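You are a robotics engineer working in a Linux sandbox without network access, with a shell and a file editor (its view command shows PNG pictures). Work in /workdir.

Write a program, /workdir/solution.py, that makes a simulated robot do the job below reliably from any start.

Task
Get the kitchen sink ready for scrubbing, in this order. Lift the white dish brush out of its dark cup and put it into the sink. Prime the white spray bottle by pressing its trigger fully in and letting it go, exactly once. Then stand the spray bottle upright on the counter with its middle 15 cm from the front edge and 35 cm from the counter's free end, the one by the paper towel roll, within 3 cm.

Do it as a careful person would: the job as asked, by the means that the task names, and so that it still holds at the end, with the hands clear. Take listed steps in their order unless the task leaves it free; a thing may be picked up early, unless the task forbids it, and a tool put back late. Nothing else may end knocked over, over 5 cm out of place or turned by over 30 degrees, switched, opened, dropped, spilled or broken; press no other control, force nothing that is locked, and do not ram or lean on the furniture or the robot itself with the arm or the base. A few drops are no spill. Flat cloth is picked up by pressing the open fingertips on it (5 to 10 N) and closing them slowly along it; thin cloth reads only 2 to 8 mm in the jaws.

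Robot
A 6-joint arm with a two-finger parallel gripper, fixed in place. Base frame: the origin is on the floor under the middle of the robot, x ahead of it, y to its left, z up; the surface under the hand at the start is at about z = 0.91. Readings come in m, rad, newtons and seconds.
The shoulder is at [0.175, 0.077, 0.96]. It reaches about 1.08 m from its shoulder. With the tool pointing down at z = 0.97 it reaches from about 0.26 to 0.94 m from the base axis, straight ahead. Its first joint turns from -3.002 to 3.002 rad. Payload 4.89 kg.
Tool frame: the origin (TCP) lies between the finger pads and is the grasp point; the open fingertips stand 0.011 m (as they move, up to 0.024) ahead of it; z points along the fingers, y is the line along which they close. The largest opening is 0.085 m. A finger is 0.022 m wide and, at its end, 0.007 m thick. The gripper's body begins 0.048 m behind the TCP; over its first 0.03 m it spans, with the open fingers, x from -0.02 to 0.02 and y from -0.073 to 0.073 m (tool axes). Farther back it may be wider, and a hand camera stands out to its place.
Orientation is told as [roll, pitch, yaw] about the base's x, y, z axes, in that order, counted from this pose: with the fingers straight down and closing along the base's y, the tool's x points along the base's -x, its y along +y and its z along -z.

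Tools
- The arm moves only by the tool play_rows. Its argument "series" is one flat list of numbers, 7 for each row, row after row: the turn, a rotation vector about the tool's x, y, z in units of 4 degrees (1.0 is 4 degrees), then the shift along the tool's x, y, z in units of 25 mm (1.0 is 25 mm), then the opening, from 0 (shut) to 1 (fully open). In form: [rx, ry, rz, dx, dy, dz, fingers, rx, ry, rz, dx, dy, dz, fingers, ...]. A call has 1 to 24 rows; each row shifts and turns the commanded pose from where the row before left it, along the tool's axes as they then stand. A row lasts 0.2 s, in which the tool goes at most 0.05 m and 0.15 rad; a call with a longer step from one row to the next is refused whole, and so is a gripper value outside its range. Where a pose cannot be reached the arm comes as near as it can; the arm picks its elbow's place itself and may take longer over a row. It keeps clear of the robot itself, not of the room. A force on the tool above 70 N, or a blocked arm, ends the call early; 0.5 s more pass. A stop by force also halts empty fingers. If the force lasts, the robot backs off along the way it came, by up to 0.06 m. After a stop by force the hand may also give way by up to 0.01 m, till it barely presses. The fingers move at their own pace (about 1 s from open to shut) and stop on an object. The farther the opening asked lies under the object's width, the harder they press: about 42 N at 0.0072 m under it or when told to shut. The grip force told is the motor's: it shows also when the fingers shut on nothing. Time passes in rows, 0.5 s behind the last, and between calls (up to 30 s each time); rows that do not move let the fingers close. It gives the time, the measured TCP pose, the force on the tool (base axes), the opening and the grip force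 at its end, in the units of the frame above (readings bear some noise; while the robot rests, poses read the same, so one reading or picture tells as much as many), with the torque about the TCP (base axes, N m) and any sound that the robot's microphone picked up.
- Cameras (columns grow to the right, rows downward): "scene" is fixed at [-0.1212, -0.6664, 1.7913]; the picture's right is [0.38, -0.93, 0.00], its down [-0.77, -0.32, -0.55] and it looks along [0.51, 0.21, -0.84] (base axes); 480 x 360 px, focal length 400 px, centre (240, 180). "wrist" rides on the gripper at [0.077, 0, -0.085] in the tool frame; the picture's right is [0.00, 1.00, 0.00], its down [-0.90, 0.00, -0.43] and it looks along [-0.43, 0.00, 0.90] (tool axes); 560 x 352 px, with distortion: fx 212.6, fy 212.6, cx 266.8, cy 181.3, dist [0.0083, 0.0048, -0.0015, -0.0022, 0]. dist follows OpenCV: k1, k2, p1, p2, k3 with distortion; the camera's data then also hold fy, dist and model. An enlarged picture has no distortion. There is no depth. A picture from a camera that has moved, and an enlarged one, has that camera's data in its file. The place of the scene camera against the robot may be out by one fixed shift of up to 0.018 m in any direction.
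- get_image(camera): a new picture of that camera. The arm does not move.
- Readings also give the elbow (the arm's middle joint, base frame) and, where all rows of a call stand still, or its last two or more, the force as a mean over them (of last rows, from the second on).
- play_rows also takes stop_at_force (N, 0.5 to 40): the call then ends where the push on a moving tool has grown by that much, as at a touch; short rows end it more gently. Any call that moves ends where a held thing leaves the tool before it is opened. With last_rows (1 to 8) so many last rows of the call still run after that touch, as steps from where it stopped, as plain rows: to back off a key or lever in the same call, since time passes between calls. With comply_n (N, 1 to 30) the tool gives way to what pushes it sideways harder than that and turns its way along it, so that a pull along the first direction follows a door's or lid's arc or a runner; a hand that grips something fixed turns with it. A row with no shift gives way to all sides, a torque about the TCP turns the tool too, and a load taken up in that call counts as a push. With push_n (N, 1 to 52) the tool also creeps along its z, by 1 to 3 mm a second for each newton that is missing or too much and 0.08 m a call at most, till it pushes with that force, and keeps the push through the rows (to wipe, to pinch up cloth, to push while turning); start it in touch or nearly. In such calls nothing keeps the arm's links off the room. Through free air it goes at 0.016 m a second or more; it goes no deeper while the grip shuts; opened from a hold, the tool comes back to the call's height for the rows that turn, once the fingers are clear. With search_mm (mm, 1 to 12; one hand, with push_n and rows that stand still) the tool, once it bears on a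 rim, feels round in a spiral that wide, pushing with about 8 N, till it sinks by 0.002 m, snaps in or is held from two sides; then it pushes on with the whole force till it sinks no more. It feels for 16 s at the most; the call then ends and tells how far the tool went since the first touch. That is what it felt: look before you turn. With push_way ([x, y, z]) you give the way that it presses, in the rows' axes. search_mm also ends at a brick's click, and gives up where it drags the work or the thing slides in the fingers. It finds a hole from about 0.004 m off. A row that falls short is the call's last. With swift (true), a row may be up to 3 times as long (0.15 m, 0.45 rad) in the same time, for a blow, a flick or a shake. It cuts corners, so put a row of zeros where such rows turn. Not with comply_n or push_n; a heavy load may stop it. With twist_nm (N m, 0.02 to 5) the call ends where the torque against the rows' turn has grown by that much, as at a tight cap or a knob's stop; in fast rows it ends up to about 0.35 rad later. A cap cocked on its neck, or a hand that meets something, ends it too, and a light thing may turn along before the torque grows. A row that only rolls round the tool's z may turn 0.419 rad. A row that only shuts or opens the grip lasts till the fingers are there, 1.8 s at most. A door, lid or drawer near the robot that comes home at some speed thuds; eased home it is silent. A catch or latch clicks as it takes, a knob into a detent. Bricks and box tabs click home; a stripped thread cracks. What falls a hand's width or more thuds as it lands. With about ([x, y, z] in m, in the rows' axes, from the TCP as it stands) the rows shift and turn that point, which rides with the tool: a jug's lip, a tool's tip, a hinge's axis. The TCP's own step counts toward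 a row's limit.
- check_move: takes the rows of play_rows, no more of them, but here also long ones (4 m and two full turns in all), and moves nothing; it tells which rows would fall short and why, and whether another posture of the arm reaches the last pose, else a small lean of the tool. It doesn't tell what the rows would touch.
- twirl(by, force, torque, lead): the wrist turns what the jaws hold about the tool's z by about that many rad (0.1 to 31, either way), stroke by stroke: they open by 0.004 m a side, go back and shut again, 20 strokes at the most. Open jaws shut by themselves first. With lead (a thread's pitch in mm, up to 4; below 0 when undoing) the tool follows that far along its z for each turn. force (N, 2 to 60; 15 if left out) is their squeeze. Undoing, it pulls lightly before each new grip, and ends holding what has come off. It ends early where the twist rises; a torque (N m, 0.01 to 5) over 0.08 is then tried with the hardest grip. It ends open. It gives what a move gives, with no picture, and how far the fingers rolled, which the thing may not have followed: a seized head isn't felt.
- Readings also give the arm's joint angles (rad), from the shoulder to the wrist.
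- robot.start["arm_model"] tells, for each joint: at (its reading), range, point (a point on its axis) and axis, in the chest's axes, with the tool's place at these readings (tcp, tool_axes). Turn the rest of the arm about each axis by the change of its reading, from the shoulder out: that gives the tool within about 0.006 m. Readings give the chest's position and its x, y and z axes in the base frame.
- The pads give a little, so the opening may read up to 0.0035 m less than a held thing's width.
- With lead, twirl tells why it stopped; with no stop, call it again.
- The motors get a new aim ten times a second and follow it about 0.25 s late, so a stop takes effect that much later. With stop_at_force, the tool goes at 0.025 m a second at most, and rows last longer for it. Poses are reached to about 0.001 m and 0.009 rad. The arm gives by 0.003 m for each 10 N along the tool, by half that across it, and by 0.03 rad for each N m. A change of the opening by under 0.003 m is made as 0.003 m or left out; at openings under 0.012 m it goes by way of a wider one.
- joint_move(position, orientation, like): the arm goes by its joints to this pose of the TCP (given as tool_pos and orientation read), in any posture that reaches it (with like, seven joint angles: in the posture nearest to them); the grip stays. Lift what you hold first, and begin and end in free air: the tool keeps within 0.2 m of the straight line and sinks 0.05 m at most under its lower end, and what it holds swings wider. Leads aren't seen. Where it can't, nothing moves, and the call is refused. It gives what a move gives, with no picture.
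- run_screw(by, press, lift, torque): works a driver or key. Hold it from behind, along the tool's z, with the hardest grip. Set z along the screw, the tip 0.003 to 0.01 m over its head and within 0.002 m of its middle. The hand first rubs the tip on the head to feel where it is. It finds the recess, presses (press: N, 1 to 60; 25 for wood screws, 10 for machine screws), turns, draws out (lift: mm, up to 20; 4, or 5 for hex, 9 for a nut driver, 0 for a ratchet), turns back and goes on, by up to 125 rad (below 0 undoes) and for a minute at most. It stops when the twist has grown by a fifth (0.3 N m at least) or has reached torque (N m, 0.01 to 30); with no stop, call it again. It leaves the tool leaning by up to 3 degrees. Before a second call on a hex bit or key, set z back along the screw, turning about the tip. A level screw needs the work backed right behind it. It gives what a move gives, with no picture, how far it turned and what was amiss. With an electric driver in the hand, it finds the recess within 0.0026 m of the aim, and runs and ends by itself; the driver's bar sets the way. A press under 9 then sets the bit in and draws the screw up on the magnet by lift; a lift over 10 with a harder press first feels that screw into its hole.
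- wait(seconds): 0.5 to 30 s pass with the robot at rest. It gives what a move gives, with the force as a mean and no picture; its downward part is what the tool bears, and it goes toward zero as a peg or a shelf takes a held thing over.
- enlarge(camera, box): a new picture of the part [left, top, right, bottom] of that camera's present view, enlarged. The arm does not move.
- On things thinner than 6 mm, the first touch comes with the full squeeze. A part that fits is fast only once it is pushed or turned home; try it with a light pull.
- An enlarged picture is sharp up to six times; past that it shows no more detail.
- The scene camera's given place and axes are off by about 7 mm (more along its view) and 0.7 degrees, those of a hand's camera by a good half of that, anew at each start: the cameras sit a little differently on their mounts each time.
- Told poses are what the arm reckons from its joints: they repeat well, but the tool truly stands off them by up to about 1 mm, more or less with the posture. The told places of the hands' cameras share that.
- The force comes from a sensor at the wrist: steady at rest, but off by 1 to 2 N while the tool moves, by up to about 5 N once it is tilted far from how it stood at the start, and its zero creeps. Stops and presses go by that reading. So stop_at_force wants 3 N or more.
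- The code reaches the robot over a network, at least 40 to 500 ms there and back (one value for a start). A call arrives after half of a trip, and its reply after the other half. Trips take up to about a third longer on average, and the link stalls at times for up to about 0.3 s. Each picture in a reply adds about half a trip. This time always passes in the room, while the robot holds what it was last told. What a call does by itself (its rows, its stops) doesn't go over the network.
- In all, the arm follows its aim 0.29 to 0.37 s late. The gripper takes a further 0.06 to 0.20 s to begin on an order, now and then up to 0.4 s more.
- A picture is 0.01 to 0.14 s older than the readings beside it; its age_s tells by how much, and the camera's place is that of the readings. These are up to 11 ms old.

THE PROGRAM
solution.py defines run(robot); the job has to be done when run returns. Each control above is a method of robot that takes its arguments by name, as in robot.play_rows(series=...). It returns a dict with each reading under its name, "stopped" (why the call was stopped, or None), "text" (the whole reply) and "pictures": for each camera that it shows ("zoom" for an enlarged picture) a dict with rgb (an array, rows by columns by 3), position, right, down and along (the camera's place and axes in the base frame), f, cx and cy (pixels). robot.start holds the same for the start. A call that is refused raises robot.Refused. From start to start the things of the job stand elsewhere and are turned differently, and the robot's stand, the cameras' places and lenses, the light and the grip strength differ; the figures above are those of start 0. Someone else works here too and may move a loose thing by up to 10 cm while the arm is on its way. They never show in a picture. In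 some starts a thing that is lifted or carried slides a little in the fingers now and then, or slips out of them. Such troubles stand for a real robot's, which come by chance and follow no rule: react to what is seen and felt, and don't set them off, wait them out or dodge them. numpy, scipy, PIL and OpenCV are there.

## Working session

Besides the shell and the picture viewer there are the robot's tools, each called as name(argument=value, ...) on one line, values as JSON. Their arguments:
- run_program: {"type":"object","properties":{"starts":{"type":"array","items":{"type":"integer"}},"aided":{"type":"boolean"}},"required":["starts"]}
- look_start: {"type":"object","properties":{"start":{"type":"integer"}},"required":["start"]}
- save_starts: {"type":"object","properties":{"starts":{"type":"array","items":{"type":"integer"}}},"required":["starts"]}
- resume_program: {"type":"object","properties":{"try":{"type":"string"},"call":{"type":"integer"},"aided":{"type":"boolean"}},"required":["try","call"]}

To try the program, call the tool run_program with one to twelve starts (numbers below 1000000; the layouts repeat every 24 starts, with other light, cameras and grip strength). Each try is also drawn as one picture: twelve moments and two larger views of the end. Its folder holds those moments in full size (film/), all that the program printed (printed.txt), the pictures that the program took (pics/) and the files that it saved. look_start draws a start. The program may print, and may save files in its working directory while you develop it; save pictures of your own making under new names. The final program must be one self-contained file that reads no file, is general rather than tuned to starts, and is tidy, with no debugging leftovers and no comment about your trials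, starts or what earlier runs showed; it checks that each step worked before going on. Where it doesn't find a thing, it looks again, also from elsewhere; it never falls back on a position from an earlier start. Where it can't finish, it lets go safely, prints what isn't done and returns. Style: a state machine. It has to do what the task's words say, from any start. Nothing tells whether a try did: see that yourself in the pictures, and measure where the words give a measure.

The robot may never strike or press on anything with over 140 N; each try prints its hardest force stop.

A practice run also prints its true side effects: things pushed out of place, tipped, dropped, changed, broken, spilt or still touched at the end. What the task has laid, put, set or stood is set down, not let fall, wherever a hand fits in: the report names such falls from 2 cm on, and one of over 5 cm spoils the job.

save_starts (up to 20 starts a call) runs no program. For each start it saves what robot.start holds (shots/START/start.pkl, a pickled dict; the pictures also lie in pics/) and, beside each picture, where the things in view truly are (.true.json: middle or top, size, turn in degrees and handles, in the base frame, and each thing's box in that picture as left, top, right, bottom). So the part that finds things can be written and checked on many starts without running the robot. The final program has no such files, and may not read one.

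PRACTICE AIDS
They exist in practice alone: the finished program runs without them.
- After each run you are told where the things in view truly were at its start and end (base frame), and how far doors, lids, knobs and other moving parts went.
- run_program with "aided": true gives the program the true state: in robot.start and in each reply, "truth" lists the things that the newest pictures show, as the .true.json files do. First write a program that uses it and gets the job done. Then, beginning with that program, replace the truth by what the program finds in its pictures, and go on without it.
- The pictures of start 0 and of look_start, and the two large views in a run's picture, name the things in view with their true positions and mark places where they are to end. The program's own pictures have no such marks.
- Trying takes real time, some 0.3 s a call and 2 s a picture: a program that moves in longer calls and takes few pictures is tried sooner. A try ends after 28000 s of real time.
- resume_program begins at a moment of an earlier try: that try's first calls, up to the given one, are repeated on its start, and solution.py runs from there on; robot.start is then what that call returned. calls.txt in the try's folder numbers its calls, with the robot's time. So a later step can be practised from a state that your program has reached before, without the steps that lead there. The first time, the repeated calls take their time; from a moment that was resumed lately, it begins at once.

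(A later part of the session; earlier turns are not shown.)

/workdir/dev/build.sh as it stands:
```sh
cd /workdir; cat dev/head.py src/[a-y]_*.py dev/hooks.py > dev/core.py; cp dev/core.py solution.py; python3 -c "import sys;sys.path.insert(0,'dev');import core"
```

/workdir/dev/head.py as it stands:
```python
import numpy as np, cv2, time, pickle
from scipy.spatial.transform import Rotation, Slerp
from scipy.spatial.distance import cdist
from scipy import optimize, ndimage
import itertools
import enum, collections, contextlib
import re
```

```bash
cd /workdir && python3 - <<'E'
import pickle,glob,os
for s in list(range(24))+list(range(100,112)):
    f=f'shots/{s}/start.pkl'
    if not os.path.exists(f): continue
    d=pickle.load(open(f,'rb'))
    print(s, s%24, [round(x,2) for x in d['joint angles']], d['tool_pos'])
E
ls shots/205 shots/205/pics; cat dev/dv.py; cat dev/lib.py
```

```text
0 0 [-0.98, -0.03, 0.0, 1.3, 1.27, 1.57, -0.98] [0.4293, -0.3095, 1.2579]
1 1 [-1.99, 0.14, 0.0, 1.38, 1.53, 1.57, -1.99] [-0.0431, -0.5589, 1.156]
2 2 [-1.51, -0.31, 0.0, 1.48, 1.18, 1.57, -1.51] [0.215, -0.3236, 1.2741]
3 3 [-1.39, -0.14, 0.0, 1.48, 1.34, 1.57, -1.39] [0.2669, -0.392, 1.2284]
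4 4 [-1.11, -0.02, 0.0, 1.24, 1.22, 1.57, -1.11] [0.3847, -0.3514, 1.278]
5 5 [-0.7, -0.18, 0.0, 1.44, 1.26, 1.57, -0.7] [0.4493, -0.1527, 1.2572]
6 6 [-0.73, 0.0, 0.0, 1.42, 1.42, 1.57, -0.73] [0.5134, -0.2252, 1.2015]
7 7 [-0.94, 0.02, 0.0, 1.41, 1.43, 1.57, -0.94] [0.4592, -0.3207, 1.1989]
8 8 [-1.66, -0.09, 0.0, 1.55, 1.46, 1.57, -1.66] [0.1559, -0.4625, 1.185]
9 9 [-0.59, -0.18, 0.0, 1.42, 1.23, 1.57, -0.59] [0.462, -0.1062, 1.2655]
10 10 [-1.97, 0.83, 0.0, 0.34, 1.17, 1.57, -1.98] [-0.1216, -0.7664, 1.1548]
11 11 [-1.32, -0.05, 0.0, 1.38, 1.32, 1.57, -1.32] [0.3034, -0.4089, 1.2384]
12 12 [-1.59, -0.11, 0.0, 1.45, 1.34, 1.57, -1.59] [0.1854, -0.437, 1.2312]
13 13 [-2.0, 0.84, 0.0, 0.32, 1.16, 1.57, -2.0] [-0.1403, -0.7633, 1.1558]
14 14 [-0.75, 0.01, 0.0, 1.39, 1.4, 1.57, -0.75] [0.5096, -0.2337, 1.2114]
15 15 [-1.54, -0.11, 0.0, 1.4, 1.29, 1.57, -1.54] [0.2061, -0.4269, 1.2479]
16 16 [-1.99, 0.17, 0.0, 1.18, 1.34, 1.57, -2.0] [-0.0441, -0.5586, 1.2254]
17 17 [-0.74, 0.01, 0.0, 1.36, 1.37, 1.57, -0.74] [0.5105, -0.2323, 1.2205]
18 18 [-1.98, 0.09, 0.0, 1.44, 1.53, 1.57, -1.97] [-0.0255, -0.5422, 1.1563]
19 19 [-0.23, -0.01, 0.0, 1.44, 1.42, 1.57, -0.23] [0.5596, 0.0232, 1.1963]
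20 20 [-1.79, -0.13, 0.0, 1.59, 1.47, 1.57, -1.79] [0.0977, -0.4549, 1.1796]
21 21 [-0.74, -0.18, 0.0, 1.5, 1.32, 1.57, -0.75] [0.4467, -0.1745, 1.2331]
22 22 [-0.84, -0.17, 0.0, 1.4, 1.23, 1.57, -0.84] [0.4268, -0.206, 1.2678]
23 23 [-1.13, -0.21, 0.0, 1.48, 1.27, 1.57, -1.13] [0.3455, -0.2928, 1.2498]
110 14 [-2.02, -0.05, 0.0, 1.42, 1.37, 1.57, -2.02] [-0.0182, -0.4739, 1.2216]
111 15 [-1.96, -0.06, 0.0, 1.43, 1.37, 1.57, -1.97] [0.0083, -0.4742, 1.2207]
shots/205:
pics
start.pkl

shots/205/pics:
000_scene.json
000_scene.png
000_scene.true.json
000_wrist.json
000_wrist.png
000_wrist.true.json
import sys; sys.path.insert(0,'/workdir/dev')
from core import *
import lib
def truthK(s):
    T=lib.start_truth(s);o,u,v=lib.kframe(T);return Pose(o+UP*0.91,np.c_[u,v,UP]),T
def mkview(path,width=0.085):
    c=lib.loadpic(path);C=Pose(c['position'],np.column_stack([c[k] for k in('right','down','along')]))
    T=Pose(CAMERA_AT,np.column_stack([[0,1,0],[-0.903,0,-0.43],CAMERA_ALONG]))
    balls=placed(C@T.inverse(),hand_balls(width)) if 'scene' not in path and c['position'][2]<1.495 else []
    v=View(c,balls);v.rgb=c['rgb'];return v
def draw(v,pose,parts,extra=None,mask=None,hid=True):
    im=v.rgb.copy()
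    if mask: im[cv2.morphologyEx(v.masks[mask].astype(np.uint8),cv2.MORPH_GRADIENT,np.ones((2,2)))>0]=(255,255,0)
    if hid: im[cv2.morphologyEx(v.open,cv2.MORPH_GRADIENT,np.ones((2,2)))>0]=(0,100,255)
    if pose is not None:
        for P,l in parts: cv2.polylines(im,[cv2.convexHull(np.rint(v.project(pose.world(P))).astype(np.int32))],True,(0,255,0) if l==2 else (0,160,160))
    return im
HP=[(np.vstack([on_handle(a)+ring(12)@axes(HANDLE_WAY,np.array([1.,0,0])).T*HANDLE_RADIUS for a in ab]),0) for ab in((0,WHITE_END),(WHITE_END,BRUSH_END))]
def sheet(ims,cols=3,out='dev/m.png',scale=1):
    h=max(i.shape[0] for i in ims);w=max(i.shape[1] for i in ims);M=np.zeros((h*((len(ims)+cols-1)//cols),w*cols,3),np.uint8)
    for k,i in enumerate(ims): M[k//cols*h:k//cols*h+i.shape[0],k%cols*w:k%cols*w+i.shape[1]]=i
    if scale!=1: M=cv2.resize(M,None,fx=scale,fy=scale,interpolation=cv2.INTER_AREA)
    cv2.imwrite(out,M[...,::-1])
def desc(K,P):
    L=K.inverse()@P;return f"p={np.round(L.p,4)} x={np.round(L.R[:,0],3)} z={np.round(L.R[:,2],3)}"
import numpy as np, pickle, json
from scipy.spatial.transform import Rotation as Rot
R0=np.diag([-1.,1,-1])
def unit(v): v=np.asarray(v,float); return v/np.linalg.norm(v)
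def pose(r): return np.array(r['tool_pos']), Rot.from_euler('xyz',r['orientation']).as_matrix()@R0
def euler(R): return Rot.from_matrix(R@R0.T).as_euler('xyz')
def frame(z,x=None,y=None):
    z=unit(z)
    if x is not None:
        x=unit(np.asarray(x)-z*np.dot(x,z)); y=np.cross(z,x)
    else:
        y=unit(np.asarray(y)-z*np.dot(y,z)); x=np.cross(y,z)
    return np.column_stack([x,y,z])
class Arm:
    def __init__(s,start):
        m=start['arm_model']; idx=[0,1,3,4,5,6]
        s.idx=idx
        c=np.array(start['chest position'])
        s.q0=np.array(m['at'])[idx]; s.rng=np.array(m['range'])[idx]
        s.pt=np.array(m['point'])[idx]+c; s.ax=np.array([unit(m['axis'][i]) for i in idx])
        s.tcp=np.array(m['tcp'])+c; s.R=Rot.from_matrix(np.array(m['tool_axes']).T).as_matrix()
    def fk(s,q):
        R=np.eye(3);t=np.zeros(3);P=[];A=[]
        for i in range(6):
            P.append(R@s.pt[i]+t);A.append(R@s.ax[i])
            Q=Rot.from_rotvec(s.ax[i]*(q[i]-s.q0[i])).as_matrix()
            t=t+R@(s.pt[i]-Q@s.pt[i]);R=R@Q
        return R@s.tcp+t,R@s.R,np.array(P),np.array(A)
    def ik(s,p,R,q):
        q=np.array(q,float)
        for _ in range(100):
            pp,RR,P,A=s.fk(q)
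            e=np.r_[p-pp,0.3*Rot.from_matrix(R@RR.T).as_rotvec()]
            if np.linalg.norm(e)<2e-4: return q
            J=np.vstack([np.cross(A,pp-P).T,0.3*A.T])
            d=J.T@np.linalg.solve(J@J.T+1e-4*np.eye(6),e)
            q=np.clip(q+d*min(1,0.3/np.abs(d).max()),s.rng[:,0],s.rng[:,1])
        return None
class Bot:
    def __init__(s,robot):
        s.r=robot; s.last=robot.start; s.open=1.0
        s.arm=Arm(robot.start) if 'arm_model' in robot.start else None
    def rows(s,p0,Ra,p1,Rb,step=0.04,astep=0.13,n=None):
        rv=Rot.from_matrix(Ra.T@Rb).as_rotvec()
        n=n or max(1,int(np.ceil(max(np.linalg.norm(p1-p0)/step,np.linalg.norm(rv)/astep))))
        out=[];R=Ra
        for i in range(n):
            out.append([*(rv/n/np.radians(4)),*(R.T@(p1-p0)/n/0.025),s.open])
            R=R@Rot.from_rotvec(rv/n).as_matrix()
        return out
    def go(s,p,R=None,step=0.04,astep=0.13,**kw):
        p0,Ra=pose(s.last); R=Ra if R is None else R
        rows=s.rows(p0,Ra,np.array(p,float),R,step,astep)
        for i in range(0,len(rows),24):
            s.last=s.r.play_rows(series=[float(x) for r in rows[i:i+24] for x in r],**kw)
            if s.last['stopped']: print('STOP',s.last['stopped']);break
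        p1,R1=pose(s.last)
        print('go',np.round(p,3),'err',np.round((p1-p)*1000,1),np.round(np.degrees(Rot.from_matrix(R1@R.T).magnitude()),2),'q',s.last['joint angles'],'F',s.last['contact_force'],'w',s.last['width'])
        if 'out of reach' in s.last['text']: print(s.last['text']); raise SystemExit
        return s.last
    def grip(s,o,n=1,**kw):
        s.open=o
        s.last=s.r.play_rows(series=[0,0,0,0,0,0,o]*n,**kw); 
        print('grip',o,'w',s.last['width'],'ff',s.last['finger_force'],'F',s.last['contact_force'],s.last['ft_torque'])
        return s.last
def truth(r): return {t['name']:t for t in (r['truth']['things'] if isinstance(r['truth'],dict) else r['truth'])}
def project(c,P):
    d=np.asarray(P,float)-c['position']; z=d@c['along']
    x=d@c['right']/z;y=d@c['down']/z
    if 'dist' in c:
        k1,k2,p1,p2,k3=c['dist'];r2=x*x+y*y;g=1+k1*r2+k2*r2**2+k3*r2**3
        x,y=x*g+2*p1*x*y+p2*(r2+2*x*x),y*g+p1*(r2+2*y*y)+2*p2*x*y
    return np.stack([c['cx']+c['f']*x,c['cy']+c.get('fy',c['f'])*y],-1)
Z=np.array([0,0,1.])
CAM=np.array([0.077,0,-0.085]); CA=unit([-0.43,0,0.90])
def look_pose(cam,target,xhint):
    """tool pose so that wrist cam at cam looks at target"""
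    a=unit(np.asarray(target)-cam); C=frame(a,x=xhint)
    T=frame(CA,x=[1,0,0]); R=C@T.T
    return cam-R@CAM,R
def zoom_at(robot,P,half,camera='wrist',c=None):
    c=c or robot.get_image(camera=camera)['pictures'][camera]
    x,y=project(c,P); h,w=c['rgb'].shape[:2]
    hw=half*w/h
    return robot.enlarge(camera=camera,box=[int(max(0,x-hw)),int(max(0,y-half)),int(min(w,x+hw)),int(min(h,y+half))])['pictures']['zoom']
def loadpic(path):
    from PIL import Image
    c={k:(np.array(v) if isinstance(v,list) else v) for k,v in json.load(open(path+'.json')).items()}
    c['rgb']=np.array(Image.open(path+'.png').convert('RGB')); return c
def ortho(c,o,ex,ey,w,h,res):
    import cv2
    gx,gy=np.meshgrid(np.arange(w)*res,np.arange(h)*res)
    P=np.asarray(o)+gx[...,None]*ex+gy[...,None]*ey
    uv=project(c,P).astype(np.float32)
    return cv2.remap(c['rgb'],uv[...,0],uv[...,1],cv2.INTER_CUBIC)
def start_truth(s):
    T={}
    for c in('scene','wrist'):
        for t in json.load(open(f'/workdir/shots/{s%24}/pics/000_{c}.true.json'))['things']: T[t['name']]=t
    return T
def kframe(T):
    y=np.radians(T['kitchen sink']['yaw']);u=np.array([np.cos(y),np.sin(y),0]);v=np.array([-u[1],u[0],0])
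    o=np.array(T['kitchen sink']['centre'])-u*0.28+v*0.725;o[2]=0
    return o,u,v
def grid(c,o,ex,x0,x1,z0,z1,res,ey=Z,step=1):
    import cv2
    w=int(round((x1-x0)/res));h=int(round((z1-z0)/res))
    im=ortho(c,o+ex*x0+ey*z1,ex,-ey,w,h,res).copy(); g=im.copy()
    for x in np.arange(np.ceil(x0*100/step)*step,x1*100,step):
        px=int((x/100-x0)/res); cv2.line(g,(px,0),(px,h),(0,160,255),1); cv2.putText(im,'%d'%x,(px+1,10),0,0.35,(0,255,0));cv2.putText(g,'%d'%x,(px+1,10),0,0.35,(0,255,0))
    for z in np.arange(np.ceil(z0*100/step)*step,z1*100,step):
        py=int((z1-z/100)/res); cv2.line(g,(0,py),(w,py),(0,160,255),1); cv2.putText(im,'%d'%z,(0,py-1),0,0.35,(0,255,0));cv2.putText(g,'%d'%z,(0,py-1),0,0.35,(0,255,0))
    return cv2.addWeighted(im,0.5,g,0.5,0)
def ray(c,uv):
    import cv2
    uv=np.asarray(uv,float); sh=uv.shape[:-1]
    Km=np.array([[c['f'],0,c['cx']],[0,c.get('fy',c['f']),c['cy']],[0,0,1]])
    n=cv2.undistortPoints(uv.reshape(-1,1,2),Km,np.array(c.get('dist',np.zeros(5)),float)).reshape(*sh,2)
    d=n[...,:1]*c['right']+n[...,1:]*c['down']+c['along']
    return d/np.linalg.norm(d,axis=-1,keepdims=True)
def tri(obs):
    A=np.zeros((3,3));b=np.zeros(3)
    for c,uv in obs:
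        d=ray(c,uv);M=np.eye(3)-np.outer(d,d);A+=M;b+=M@c['position']
    return np.linalg.solve(A,b)
```

look_start(start=205)

```text
time: 0.0
tool_pos: [-0.2532, -0.7334, 1.1559]
orientation: [0.0, 0.0, 0.002]
contact_force: [0.0, 0.0, 0.0]
ft_torque: [0.0, 0.0, 0.0]
width: 0.0851
finger_force: 0.0
joint angles: [-2.143, 0.918, 0.0, 0.176, 1.094, 1.571, -2.145]
elbow: [-0.117, -0.2881, 1.218]
chest position: [-0.0001, -0.0, 0.96]
chest axes: [[1.0, 0.0004, 0.0], [-0.0004, 1.0, 0.0], [0.0, 0.0, 1.0]]
pictures: runs/040_start205/pics/000_scene.png, runs/040_start205/pics/000_wrist.png
```

View /workdir/runs/040_start205/pics/000_scene.png

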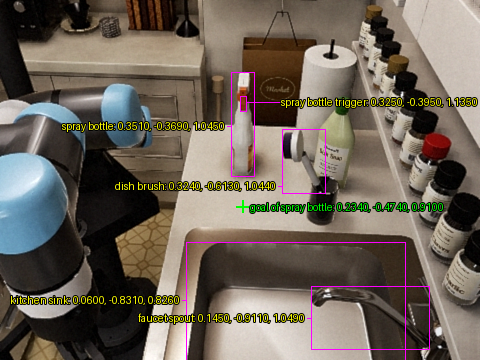

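View /workdir/runs/040_start205/pics/000_wrist.png

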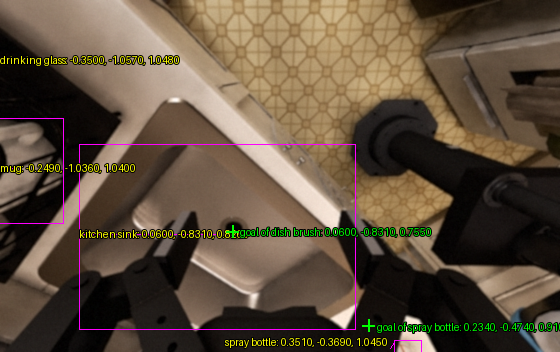

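```bash
cd /workdir && sh dev/build.sh && cat dev/rep.py
```

```text
import sys,glob,re
run=sys.argv[1];pat=sys.argv[2] if len(sys.argv)>2 else '.'
for d in sorted(glob.glob(f'/workdir/runs/{run}_start*'),key=lambda d:int(d.split('start')[1])):
    print('==',d.split('/')[-1])
    for l in open(d+'/log.txt'):
        if not l.startswith('STATE') and re.search(pat,l): print(re.sub(r'x\[.*?\]z\[.*?\]','',l.rstrip()).replace("confirm","c")[:120])
```

run_program(starts=[110,205,207,227,228,104,111,213])

```text
start 110: the program ran to its end; ended at 134 s after 77 calls; force stops 0; side effects: none; picture: runs/041_start110/film.png
truly, at the start (base frame, m): dish brush middle [0.359, -0.648, 1.044], turned -146.0 degrees; kitchen sink middle [0.096, -0.866, 0.826], turned -45.0 degrees; spray bottle trigger middle [0.366, -0.402, 1.135], turned to -0.0 degrees (shut 0.0, open 20.0); spray bottle middle [0.392, -0.376, 1.045], turned 45.0 degrees; kitchen counter top [0.361, -0.417, 0.91], turned -45.0 degrees
truly, at the end (base frame, m): dish brush middle [0.054, -0.816, 0.771], turned 121.0 degrees; kitchen sink middle [0.096, -0.866, 0.826], turned -45.0 degrees; spray bottle trigger middle [0.24, -0.541, 1.135], turned to -0.0 degrees (shut 0.0, open 20.0); spray bottle middle [0.266, -0.515, 1.045], turned 45.0 degrees; kitchen counter top [0.361, -0.417, 0.91], turned -45.0 degrees; paper towel roll middle [0.594, -0.493, 1.058], turned -45.0 degrees; dish soap bottle middle [0.508, -0.607, 1.035], turned -75.0 degrees
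truly, parts that move: spray bottle trigger turns from 0 (shut) to 20 (open) degrees: -0 at the start, -0 to 20 on the way, -0 at the end; faucet spout turns from -35 (shut) to 35 (open) degrees: 0 at the start, 0 to 0 on the way, 0 at the end; faucet lever turns from 0 (shut) to 30 (open) degrees: -0 at the start, -0 to -0 on the way, -0 at the end; top counter drawer slides from 0 (shut) to 359 (open) mm: 0 at the start, 0 to 0 on the way, 0 at the end
The trigger went fully in; clicks heard: 1.
The brush lies in the sink and the spray bottle stands in its place.

start 205: the program ran to its end; ended at 143 s after 77 calls; force stops 0; side effects: none; picture: runs/041_start205/film.png
truly, at the start (base frame, m): dish brush middle [0.324, -0.613, 1.044], turned -146.0 degrees; kitchen sink middle [0.06, -0.831, 0.826], turned -45.0 degrees; spray bottle trigger middle [0.325, -0.395, 1.135], turned to -0.0 degrees (shut 0.0, open 20.0); spray bottle middle [0.351, -0.369, 1.045], turned 45.0 degrees; kitchen counter top [0.325, -0.382, 0.91], turned -45.0 degrees; mug middle [-0.249, -1.036, 1.04], turned 125.0 degrees; drinking glass middle [-0.35, -1.057, 1.048], turned -45.0 degrees; faucet spout middle [0.145, -0.911, 1.049], turned to 0.0 degrees (shut -35.0, open 35.0)
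truly, at the end (base frame, m): dish brush middle [0.086, -0.856, 0.771], turned -179.0 degrees; kitchen sink middle [0.06, -0.831, 0.826], turned -45.0 degrees; spray bottle trigger middle [0.204, -0.505, 1.135], turned to -0.0 degrees (shut 0.0, open 20.0); spray bottle middle [0.231, -0.479, 1.045], turned 44.0 degrees; kitchen counter top [0.325, -0.382, 0.91], turned -45.0 degrees; turmeric jar middle [0.52, -0.63, 1.25], turned -156.0 degrees; cinnamon jar middle [0.474, -0.677, 1.25], turned -145.0 degrees; paper towel roll middle [0.559, -0.457, 1.058], turned -45.0 degrees; oregano jar middle [0.567, -0.583, 1.25], turned -166.0 degrees; thyme jar middle [0.427, -0.723, 1.25], turned -103.0 degrees; dish soap bottle middle [0.473, -0.572, 1.035], turned -75.0 degrees
truly, parts that move: spray bottle trigger turns from 0 (shut) to 20 (open) degrees: -0 at the start, -0 to 20 on the way, -0 at the end; faucet spout turns from -35 (shut) to 35 (open) degrees: 0 at the start, 0 to 0 on the way, 0 at the end; faucet lever turns from 0 (shut) to 30 (open) degrees: -0 at the start, -0 to -0 on the way, -0 at the end
The trigger went fully in; clicks heard: 1.
The brush lies in the sink and the spray bottle stands in its place.

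start 207: the program ran to its end; ended at 185 s after 78 calls; force stops 0; side effects: none; picture: runs/041_start207/film.png
truly, at the start (base frame, m): dish brush middle [0.429, -0.577, 1.044], turned -146.0 degrees; kitchen sink middle [0.166, -0.795, 0.826], turned -45.0 degrees; spray bottle trigger middle [0.464, -0.356, 1.135], turned to -0.0 degrees (shut 0.0, open 20.0); spray bottle middle [0.49, -0.331, 1.045], turned 45.0 degrees; kitchen counter top [0.431, -0.346, 0.91], turned -45.0 degrees
truly, at the end (base frame, m): dish brush middle [0.276, -0.71, 0.771], turned -119.0 degrees; kitchen sink middle [0.166, -0.795, 0.826], turned -45.0 degrees; spray bottle trigger middle [0.315, -0.47, 1.135], turned to -0.0 degrees (shut 0.0, open 20.0); spray bottle middle [0.34, -0.443, 1.045], turned 46.0 degrees; kitchen counter top [0.431, -0.346, 0.91], turned -45.0 degrees; cinnamon jar middle [0.579, -0.642, 1.25], turned -145.0 degrees; turmeric jar middle [0.626, -0.595, 1.25], turned -156.0 degrees; paper towel roll middle [0.665, -0.422, 1.058], turned -45.0 degrees; dish soap bottle middle [0.579, -0.537, 1.035], turned -75.0 degrees
truly, parts that move: spray bottle trigger turns from 0 (shut) to 20 (open) degrees: -0 at the start, -0 to 20 on the way, -0 at the end; faucet spout turns from -35 (shut) to 35 (open) degrees: 0 at the start, 0 to 0 on the way, 0 at the end; top counter drawer slides from 0 (shut) to 359 (open) mm: 0 at the start, 0 to 0 on the way, 0 at the end; faucet lever turns from 0 (shut) to 30 (open) degrees: -0 at the start, -0 to -0 on the way, -0 at the end; left sink door turns from 0 (shut) to 90 (open) degrees: 0 at the start, 0 to 0 on the way, 0 at the end; middle counter drawer slides from 0 (shut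) to 359 (open) mm: 0 at the start, 0 to 0 on the way, 0 at the end
The trigger went fully in; clicks heard: 1.
The brush lies in the sink and the spray bottle stands in its place.

start 227: the program ran to its end; ended at 157 s after 78 calls; force stops 0; side effects: none; picture: runs/041_start227/film.png
truly, at the start (base frame, m): dish brush middle [0.359, -0.648, 1.044], turned -146.0 degrees; kitchen sink middle [0.096, -0.866, 0.826], turned -45.0 degrees; spray bottle trigger middle [0.39, -0.433, 1.135], turned to -0.0 degrees (shut 0.0, open 20.0); spray bottle middle [0.416, -0.407, 1.045], turned 45.0 degrees; kitchen counter top [0.361, -0.417, 0.91], turned -45.0 degrees
truly, at the end (base frame, m): dish brush middle [0.047, -0.81, 0.771], turned 121.0 degrees; kitchen sink middle [0.096, -0.866, 0.826], turned -45.0 degrees; spray bottle trigger middle [0.241, -0.537, 1.135], turned to -0.0 degrees (shut 0.0, open 20.0); spray bottle middle [0.267, -0.511, 1.045], turned 45.0 degrees; kitchen counter top [0.361, -0.417, 0.91], turned -45.0 degrees; paper towel roll middle [0.594, -0.493, 1.058], turned -45.0 degrees; dish soap bottle middle [0.508, -0.607, 1.035], turned -75.0 degrees
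truly, parts that move: spray bottle trigger turns from 0 (shut) to 20 (open) degrees: -0 at the start, -0 to 20 on the way, -0 at the end; faucet spout turns from -35 (shut) to 35 (open) degrees: 0 at the start, 0 to 0 on the way, 0 at the end; faucet lever turns from 0 (shut) to 30 (open) degrees: -0 at the start, -0 to -0 on the way, -0 at the end
The trigger went fully in; clicks heard: 1.
The brush lies in the sink and the spray bottle stands in its place.

start 228: the program ran to its end; ended at 217 s after 97 calls; force stops 0; side effects: none; picture: runs/041_start228/film.png
truly, at the start (base frame, m): dish brush middle [0.359, -0.648, 1.044], turned -146.0 degrees; kitchen sink middle [0.096, -0.866, 0.826], turned -45.0 degrees; spray bottle trigger middle [0.402, -0.447, 1.135], turned to -0.0 degrees (shut 0.0, open 20.0); spray bottle middle [0.428, -0.421, 1.045], turned 45.0 degrees; kitchen counter top [0.361, -0.417, 0.91], turned -45.0 degrees; mug middle [-0.213, -1.072, 1.04], turned 125.0 degrees; faucet spout middle [0.18, -0.947, 1.049], turned to 0.0 degrees (shut -35.0, open 35.0)
truly, at the end (base frame, m): dish brush middle [0.02, -0.811, 0.771], turned 122.0 degrees; kitchen sink middle [0.096, -0.866, 0.826], turned -45.0 degrees; spray bottle trigger middle [0.244, -0.541, 1.135], turned to -0.0 degrees (shut 0.0, open 20.0); spray bottle middle [0.269, -0.514, 1.045], turned 47.0 degrees; kitchen counter top [0.361, -0.417, 0.91], turned -45.0 degrees; cinnamon jar middle [0.509, -0.712, 1.25], turned -145.0 degrees; turmeric jar middle [0.556, -0.665, 1.25], turned -156.0 degrees; paper towel roll middle [0.594, -0.493, 1.058], turned -45.0 degrees; thyme jar middle [0.462, -0.759, 1.25], turned -103.0 degrees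; dish soap bottle middle [0.508, -0.607, 1.035], turned -75.0 degrees; oregano jar middle [0.602, -0.619, 1.25], turned -166.0 degrees
truly, parts that move: spray bottle trigger turns from 0 (shut) to 20 (open) degrees: -0 at the start, -0 to 20 on the way, -0 at the end; faucet spout turns from -35 (shut) to 35 (open) degrees: 0 at the start, 0 to 0 on the way, 0 at the end; faucet lever turns from 0 (shut) to 30 (open) degrees: -0 at the start, -0 to -0 on the way, -0 at the end
While putting the brush into the sink: stopped in row 11: the held thing left the tool; the commanded pose is now the measured one
The trigger went fully in; clicks heard: 1.
The brush lies in the sink and the spray bottle stands in its place.

start 104: the program ran to its end; ended at 172 s after 78 calls; force stops 0; side effects: none; picture: runs/041_start104/film.png
truly, at the start (base frame, m): dish brush middle [0.43, -0.577, 1.044], turned -146.0 degrees; kitchen sink middle [0.166, -0.795, 0.826], turned -45.0 degrees; spray bottle trigger middle [0.467, -0.394, 1.135], turned to -0.0 degrees (shut 0.0, open 20.0); spray bottle middle [0.493, -0.369, 1.045], turned 45.0 degrees; kitchen counter top [0.431, -0.346, 0.91], turned -45.0 degrees; faucet spout middle [0.251, -0.876, 1.049], turned to 0.0 degrees (shut -35.0, open 35.0); nutmeg jar middle [0.393, -0.828, 1.25], turned -134.0 degrees; basil jar middle [0.346, -0.875, 1.249], turned -166.0 degrees; ginger jar middle [0.44, -0.781, 1.25], turned -168.0 degrees; brush cup middle [0.469, -0.6, 0.96], turned -45.0 degrees; cloves jar middle [0.3, -0.921, 1.25], turned -106.0 degrees; chili jar middle [0.486, -0.735, 1.25], turned -148.0 degrees
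truly, at the end (base frame, m): dish brush middle [0.261, -0.691, 0.771], turned -120.0 degrees; kitchen sink middle [0.166, -0.795, 0.826], turned -45.0 degrees; spray bottle trigger middle [0.309, -0.468, 1.135], turned to -0.0 degrees (shut 0.0, open 20.0); spray bottle middle [0.335, -0.442, 1.045], turned 45.0 degrees; kitchen counter top [0.431, -0.346, 0.91], turned -45.0 degrees
truly, parts that move: spray bottle trigger turns from 0 (shut) to 20 (open) degrees: -0 at the start, -0 to 20 on the way, -0 at the end; faucet spout turns from -35 (shut) to 35 (open) degrees: 0 at the start, 0 to 0 on the way, 0 at the end; top counter drawer slides from 0 (shut) to 359 (open) mm: 0 at the start, 0 to 0 on the way, 0 at the end; faucet lever turns from 0 (shut) to 30 (open) degrees: -0 at the start, -0 to -0 on the way, -0 at the end; left sink door turns from 0 (shut) to 90 (open) degrees: 0 at the start, 0 to 0 on the way, 0 at the end; middle counter drawer slides from 0 (shut) to 359 (open) mm: 0 at the start, 0 to 0 on the way, 0 at the end
The trigger went fully in; clicks heard: 1.
The brush lies in the sink and the spray bottle stands in its place.

start 111: the program ran to its end; ended at 143 s after 77 calls; force stops 0; side effects: none; picture: runs/041_start111/film.png
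truly, at the start (base frame, m): dish brush middle [0.43, -0.577, 1.044], turned -146.0 degrees; kitchen sink middle [0.166, -0.795, 0.826], turned -45.0 degrees; spray bottle trigger middle [0.464, -0.356, 1.135], turned to -0.0 degrees (shut 0.0, open 20.0); spray bottle middle [0.49, -0.33, 1.045], turned 45.0 degrees; kitchen counter top [0.431, -0.346, 0.91], turned -45.0 degrees
truly, at the end (base frame, m): dish brush middle [0.194, -0.83, 0.771], turned -180.0 degrees; kitchen sink middle [0.166, -0.795, 0.826], turned -45.0 degrees; spray bottle trigger middle [0.31, -0.471, 1.135], turned to -0.0 degrees (shut 0.0, open 20.0); spray bottle middle [0.336, -0.445, 1.045], turned 44.0 degrees; kitchen counter top [0.431, -0.346, 0.91], turned -45.0 degrees; cinnamon jar middle [0.58, -0.641, 1.25], turned -145.0 degrees; turmeric jar middle [0.626, -0.595, 1.25], turned -156.0 degrees; thyme jar middle [0.533, -0.688, 1.25], turned -103.0 degrees
truly, parts that move: spray bottle trigger turns from 0 (shut) to 20 (open) degrees: -0 at the start, -0 to 20 on the way, -0 at the end; faucet spout turns from -35 (shut) to 35 (open) degrees: 0 at the start, 0 to 0 on the way, 0 at the end; faucet lever turns from 0 (shut) to 30 (open) degrees: -0 at the start, -0 to -0 on the way, -0 at the end; top counter drawer slides from 0 (shut) to 359 (open) mm: 0 at the start, 0 to 0 on the way, 0 at the end; left sink door turns from 0 (shut) to 90 (open) degrees: 0 at the start, 0 to 0 on the way, 0 at the end
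The trigger went fully in; clicks heard: 1.
The brush lies in the sink and the spray bottle stands in its place.

start 213: the program ran to its end; ended at 151 s after 77 calls; force stops 0; side effects: none; picture: runs/041_start213/film.png
truly, at the start (base frame, m): dish brush middle [0.394, -0.542, 1.044], turned -146.0 degrees; kitchen sink middle [0.131, -0.76, 0.826], turned -45.0 degrees; spray bottle trigger middle [0.419, -0.31, 1.135], turned to -0.0 degrees (shut 0.0, open 20.0); spray bottle middle [0.445, -0.284, 1.045], turned 45.0 degrees; kitchen counter top [0.396, -0.311, 0.91], turned -45.0 degrees; faucet spout middle [0.215, -0.841, 1.049], turned to 0.0 degrees (shut -35.0, open 35.0)
truly, at the end (base frame, m): dish brush middle [0.223, -0.652, 0.771], turned -120.0 degrees; kitchen sink middle [0.131, -0.76, 0.826], turned -45.0 degrees; spray bottle trigger middle [0.277, -0.429, 1.135], turned to -0.0 degrees (shut 0.0, open 20.0); spray bottle middle [0.303, -0.404, 1.045], turned 44.0 degrees; kitchen counter top [0.396, -0.311, 0.91], turned -45.0 degrees; cinnamon jar middle [0.544, -0.606, 1.25], turned -145.0 degrees
truly, parts that move: spray bottle trigger turns from 0 (shut) to 20 (open) degrees: -0 at the start, -0 to 20 on the way, -0 at the end; faucet spout turns from -35 (shut) to 35 (open) degrees: 0 at the start, 0 to 0 on the way, 0 at the end; faucet lever turns from 0 (shut) to 30 (open) degrees: -0 at the start, -0 to -0 on the way, -0 at the end; top counter drawer slides from 0 (shut) to 359 (open) mm: 0 at the start, 0 to 0 on the way, 0 at the end; left sink door turns from 0 (shut) to 90 (open) degrees: 0 at the start, 0 to 0 on the way, 0 at the end; middle counter drawer slides from 0 (shut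) to 359 (open) mm: 0 at the start, 0 to 0 on the way, 0 at the end
The trigger went fully in; clicks heard: 1.
The brush lies in the sink and the spray bottle stands in its place.
```

```bash
cd /workdir && python3 dev/rep.py 041 'CHECK|TROUBLE|kitchen|confirm brush' ; echo; cat runs/041_start228/log.txt | cut -c1-170; cat runs/041_start228/reads.txt | cut -c1-200 | sed -n 1,45p
```

```text
== 041_start104
kitchen {'front': 0.73, 'end': 0.39, 'rim': 0.83}
c brush [0.272,-0.399,0.227] 0.770 0.472
c brush [0.272,-0.399,0.227] 0.606 0.345
== 041_start110
CHECK 2 [-1.96, -0.06, 1.42, 1.37, 1.6, -2.0] [-1.09, -0.12, 1.32, 1.45, 2.05, -1.73]
kitchen {'front': 0.54, 'end': 0.27, 'rim': 0.77}
c brush [0.27,-0.396,0.227] 0.809 0.465
c brush [0.27,-0.396,0.227] 0.752 0.490
== 041_start111
CHECK 7 [-1.7, -0.22, 1.57, 1.51, 1.72, -1.97] [-1.03, -0.63, 1.87, 1.87, 1.95, -2.08]
kitchen {'front': 0.67, 'end': 0.36, 'rim': 0.83}
c brush [0.27,-0.394,0.226] 0.892 0.624
c brush [0.27,-0.394,0.226] 0.815 0.446
== 041_start205
kitchen {'front': 0.64, 'end': 0.18, 'rim': 1.21}
c brush [0.269,-0.395,0.226] 0.816 0.737
c brush [0.27,-0.394,0.227] 0.823 0.359
== 041_start207
kitchen {'front': 0.69, 'end': 0.38, 'rim': 0.82}
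c brush [0.27,-0.401,0.228] 0.734 0.433
c brush [0.27,-0.401,0.228] 0.581 0.367
== 041_start213
kitchen {'front': 0.71, 'end': 0.34, 'rim': 0.73}
c brush [0.275,-0.399,0.227] 0.784 0.434
c brush [0.274,-0.399,0.227] 0.611 0.342
== 041_start227
CHECK 1 [-1.92, -0.06, 1.42, 1.36, 1.59, -1.94] [-1.09, -0.12, 1.32, 1.45, 2.05, -1.73]
CHECK 2 [-1.9, -0.09, 1.45, 1.37, 1.63, -1.94] [-1.09, -0.12, 1.32, 1.45, 2.05, -1.73]
kitchen {'front': 0.64, 'end': 0.31, 'rim': 0.77}
c brush [0.269,-0.396,0.229] 0.848 0.435
c brush [0.27,-0.396,0.228] 0.767 0.404
== 041_start228
kitchen {'front': 0.72, 'end': 0.25, 'rim': 1.17}
c brush [0.269,-0.398,0.228] 0.844 0.440
c brush [0.269,-0.397,0.228] 0.801 0.405
TROUBLE stopped in row 11: the held thing left the tool; the commanded pose is now the measured one
c brush [0.268,-0.4,0.229] 0.798 0.525
c brush [0.268,-0.4,0.228] 0.742 0.476

STATE SURVEY
kitchen {'front': 0.72, 'end': 0.25, 'rim': 1.17}
STATE FIND_BRUSH
brush [0.269,-0.398,0.227]x[-0.96,0.22,-0.18]z[-0.21,-0.15,0.96] 1.600 0.740
STATE TAKE_BRUSH
grasp [0.263,-0.403,0.229]x[0.07,-0.43,-0.9]z[0.27,0.88,-0.4] 6
confirm brush [0.269,-0.398,0.228]x[-0.96,0.22,-0.18]z[-0.22,-0.15,0.97] 0.844 0.440
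confirm brush [0.269,-0.397,0.228]x[-0.96,0.23,-0.17]z[-0.21,-0.15,0.97] 0.801 0.405
gripped 0.032 [2.1, -1.3, -0.5]
TROUBLE stopped in row 11: the held thing left the tool; the commanded pose is now the measured one
STATE RECOVER
STATE FIND_BRUSH
brush [0.271,-0.4,0.226]x[-0.98,-0.0,-0.18]z[-0.18,-0.04,0.98] 1.609 0.746
STATE TAKE_BRUSH
grasp [0.266,-0.395,0.229]x[0.14,0.6,-0.78]z[0.12,-0.8,-0.59] 2
confirm brush [0.268,-0.4,0.229]x[-0.97,-0.08,-0.23]z[-0.23,-0.03,0.97] 0.798 0.525
confirm brush [0.268,-0.4,0.228]x[-0.98,-0.07,-0.2]z[-0.2,-0.03,0.98] 0.742 0.476
gripped 0.032 [-1.3, -0.5, 1.3]
STATE LAY_BRUSH
place [0.175,-0.626,-0.133]x[0.44,-0.84,0.32]z[-0.3,-0.47,-0.83]
touched 0.013 [-0.9, 0.9, -0.3] 0.032
STATE CHECK_BRUSH
laid brush [0.169,-0.638,-0.123]x[0.89,0.35,-0.3]z[-0.3,0.93,0.2] 1.840 0.972
STATE FIND_BOTTLE
bottle [0.199, -0.173] yaw 1 e 0.855
STATE PRIME
grasp [0.196,-0.188,0.204]x[-0.43,-0.01,-0.9]z[0.9,0.02,-0.43] 0.035
confirm bottle [0.197, -0.172] yaw 0 e 0.863
  joint bottle [0.199, -0.173] yaw 1 e 0.852
confirm bottle [0.199, -0.173] yaw -3 e 0.926
  joint bottle [0.199, -0.173] yaw 0 e 0.865
confirm bottle [0.199, -0.173] yaw -3 e 0.835
  joint bottle [0.2, -0.173] yaw 0 e 0.854
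pressed 0.052 [-0.6, -0.3, 0.7] click
let out 0.085 [-1.3, -0.7, 0.3] 
confirm bottle [0.196, -0.17] yaw -1 e 0.871
STATE TAKE_BOTTLE
grasp [0.2,-0.173,0.254]x[0.0,-0.97,-0.25]z[-0.0,0.25,-0.97] 0.035
confirm bottle [0.2, -0.171] yaw -2 e 0.841
  joint bottle [0.197, -0.171] yaw 1 e 0.853
confirm bottle [0.198, -0.171] yaw 0 e 0.869
  joint bottle [0.197, -0.171] yaw 2 e 0.853
confirm bottle [0.198, -0.17] yaw -0 e 0.881
  joint bottle [0.197, -0.171] yaw 1 e 0.856
gripped 0.024 [1.4, 0.4, 0.4]
STATE STAND_BOTTLE
lifted 0.024 [0.9, 0.7, -8.3]
touched -0.000 [0.7, 0.2, -5.8] 0.024
STATE CHECK_BOTTLE
confirm bottle [0.152, -0.35] yaw 0 e 0.889
confirm bottle [0.152, -0.35] yaw 2 e 0.878
  joint bottle [0.152, -0.35] yaw 1 e 0.878
0.0 [-0.177 -0.756  1.156] 0.0853 [0. 0. 0.] None [] {}
6.8 [ 0.306 -0.41   1.342] 0.0853 [-0.7  0.4  0.5] None [] {}
10.3 [ 0.278 -0.524  1.35 ] 0.0853 [-0.1  0.5  0.4] None [] {}
15.4 [ 0.273 -0.486  1.266] 0.0853 [-1.1 -0.5  1.2] None [] {}
20.6 [ 0.191 -0.667  1.278] 0.0853 [ 0.9  0.3 -0.1] None [] {}
25.8 [ 0.249 -0.664  1.17 ] 0.0853 [ 0.4 -0.9 -1.4] None [] {}
31.4 [ 0.313 -0.628  1.14 ] 0.0853 [ 0.  -0.9 -1.6] None [] {}
36.1 [ 0.313 -0.628  1.14 ] 0.0324 [ 2.1 -1.3 -0.5] None [] {}
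39.0 [ 0.304 -0.621  1.189] 0.0072 [ 1.1 -0.3 -1.5] stopped in row 11: the held thing left the tool; the commanded pose is now the measured one [] {}
40.9 [ 0.304 -0.621  1.19 ] 0.0 [ 0.8 -0.8 -1.7] None [] {}
45.0 [ 0.304 -0.621  1.19 ] 0.06 [ 0.9 -0.8 -2. ] None [] {}
47.7 [ 0.272 -0.639  1.205] 0.06 [ 0.9 -0.6 -2. ] None [] {}
49.4 [ 0.272 -0.639  1.205] 0.0848 [ 0.9 -0.1 -1.8] None [] {}
56.2 [ 0.238 -0.498  1.266] 0.0853 [-1.2 -0.1  1.6] None [] {}
61.3 [ 0.167 -0.647  1.298] 0.0848 [0.9 0.3 0.1] None [] {}
69.8 [ 0.36  -0.573  1.186] 0.0848 [-2.2  0.2  1.2] None [] {}
75.1 [ 0.317 -0.623  1.141] 0.0848 [-1.4  0.4  0.8] None [] {}
79.8 [ 0.318 -0.623  1.141] 0.0324 [-1.3 -0.5  1.3] None [] {}
85.7 [ 0.299 -0.608  1.251] 0.0324 [-1.7  0.  -0.3] None [] {}
87.6 [ 0.296 -0.606  1.27 ] 0.0324 [-2.   0.1  0.1] None [] {}
98.7 [ 0.212 -0.641  1.221] 0.032 [-1.1  0.4  0.4] None [] {}
104.6 [ 0.133 -0.723  0.973] 0.032 [-0.8  0.9 -0.1] None [] {}
107.9 [ 0.093 -0.725  0.857] 0.032 [-0.8  0.6 -0.1] None [] {}
111.4 [ 0.093 -0.726  0.807] 0.032 [-0.9  0.5 -0.4] None [] {}
115.7 [ 0.094 -0.73   0.79 ] 0.032 [-0.9  0.9 -0.3] stopped in row 18: the arm was blocked (forearm on something outside); the commanded pose is now the measured one [] {}
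119.1 [ 0.093 -0.73   0.79 ] 0.06 [-1.   1.2  0.2] None [] {}
122.6 [ 0.137 -0.718  0.855] 0.06 [-0.9  1.  -0.7] None [] {}
124.5 [ 0.137 -0.718  0.856] 0.0848 [-0.7  0.8  0.2] None [] {}
128.7 [ 0.048 -0.758  1.085] 0.0848 [-0.7  0.5  0.1] None [] {}
131.3 [ 0.029 -0.788  1.09 ] 0.0848 [-0.3  1.4  0. ] None [] {}
138.2 [ 0.309 -0.511  1.268] 0.0848 [ 0.9  0.3 -1.1] None [] {}
143.0 [ 0.337 -0.34   1.248] 0.0848 [-0.7 -0.2  1. ] None [] {}
147.0 [ 0.364 -0.38   1.149] 0.0848 [-0.7 -0.7  0.9] None [] {}
150.6 [ 0.391 -0.403  1.131] 0.0848 [-1.3 -0.7  0.4] None [] {}
154.5 [ 0.417 -0.429  1.114] 0.0848 [-1.3 -0.4  0.7] None [] {}
156.8 [ 0.417 -0.428  1.114] 0.0848 [-1.2 -0.6  0.6] None [] {}
160.3 [ 0.422 -0.424  1.114] 0.0516 [-0.6 -0.3  0.7] None ['heard: click'] {}
163.0 [ 0.417 -0.429  1.114] 0.0848 [-1.3 -0.7  0.3] None [] {}
166.6 [ 0.366 -0.378  1.148] 0.0848 [-1.5 -0.6  0.4] None [] {}
172.2 [ 0.416 -0.434  1.242] 0.0848 [0.9 0.6 0.3] None [] {}
173.9 [ 0.415 -0.433  1.242] 0.0548 [0.3 0.8 0.1] None [] {}
177.6 [ 0.422 -0.424  1.203] 0.0548 [ 0.2  0.1 -0.3] None [] {}
181.4 [ 0.429 -0.417  1.164] 0.0548 [ 0.9  0.5 -0.3] None [] {}
183.7 [ 0.43  -0.417  1.164] 0.0548 [0.5 0.7 0. ] None [] {}
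186.8 [ 0.43  -0.417  1.164] 0.024 [1.4 0.4 0.4] None [] {}
```

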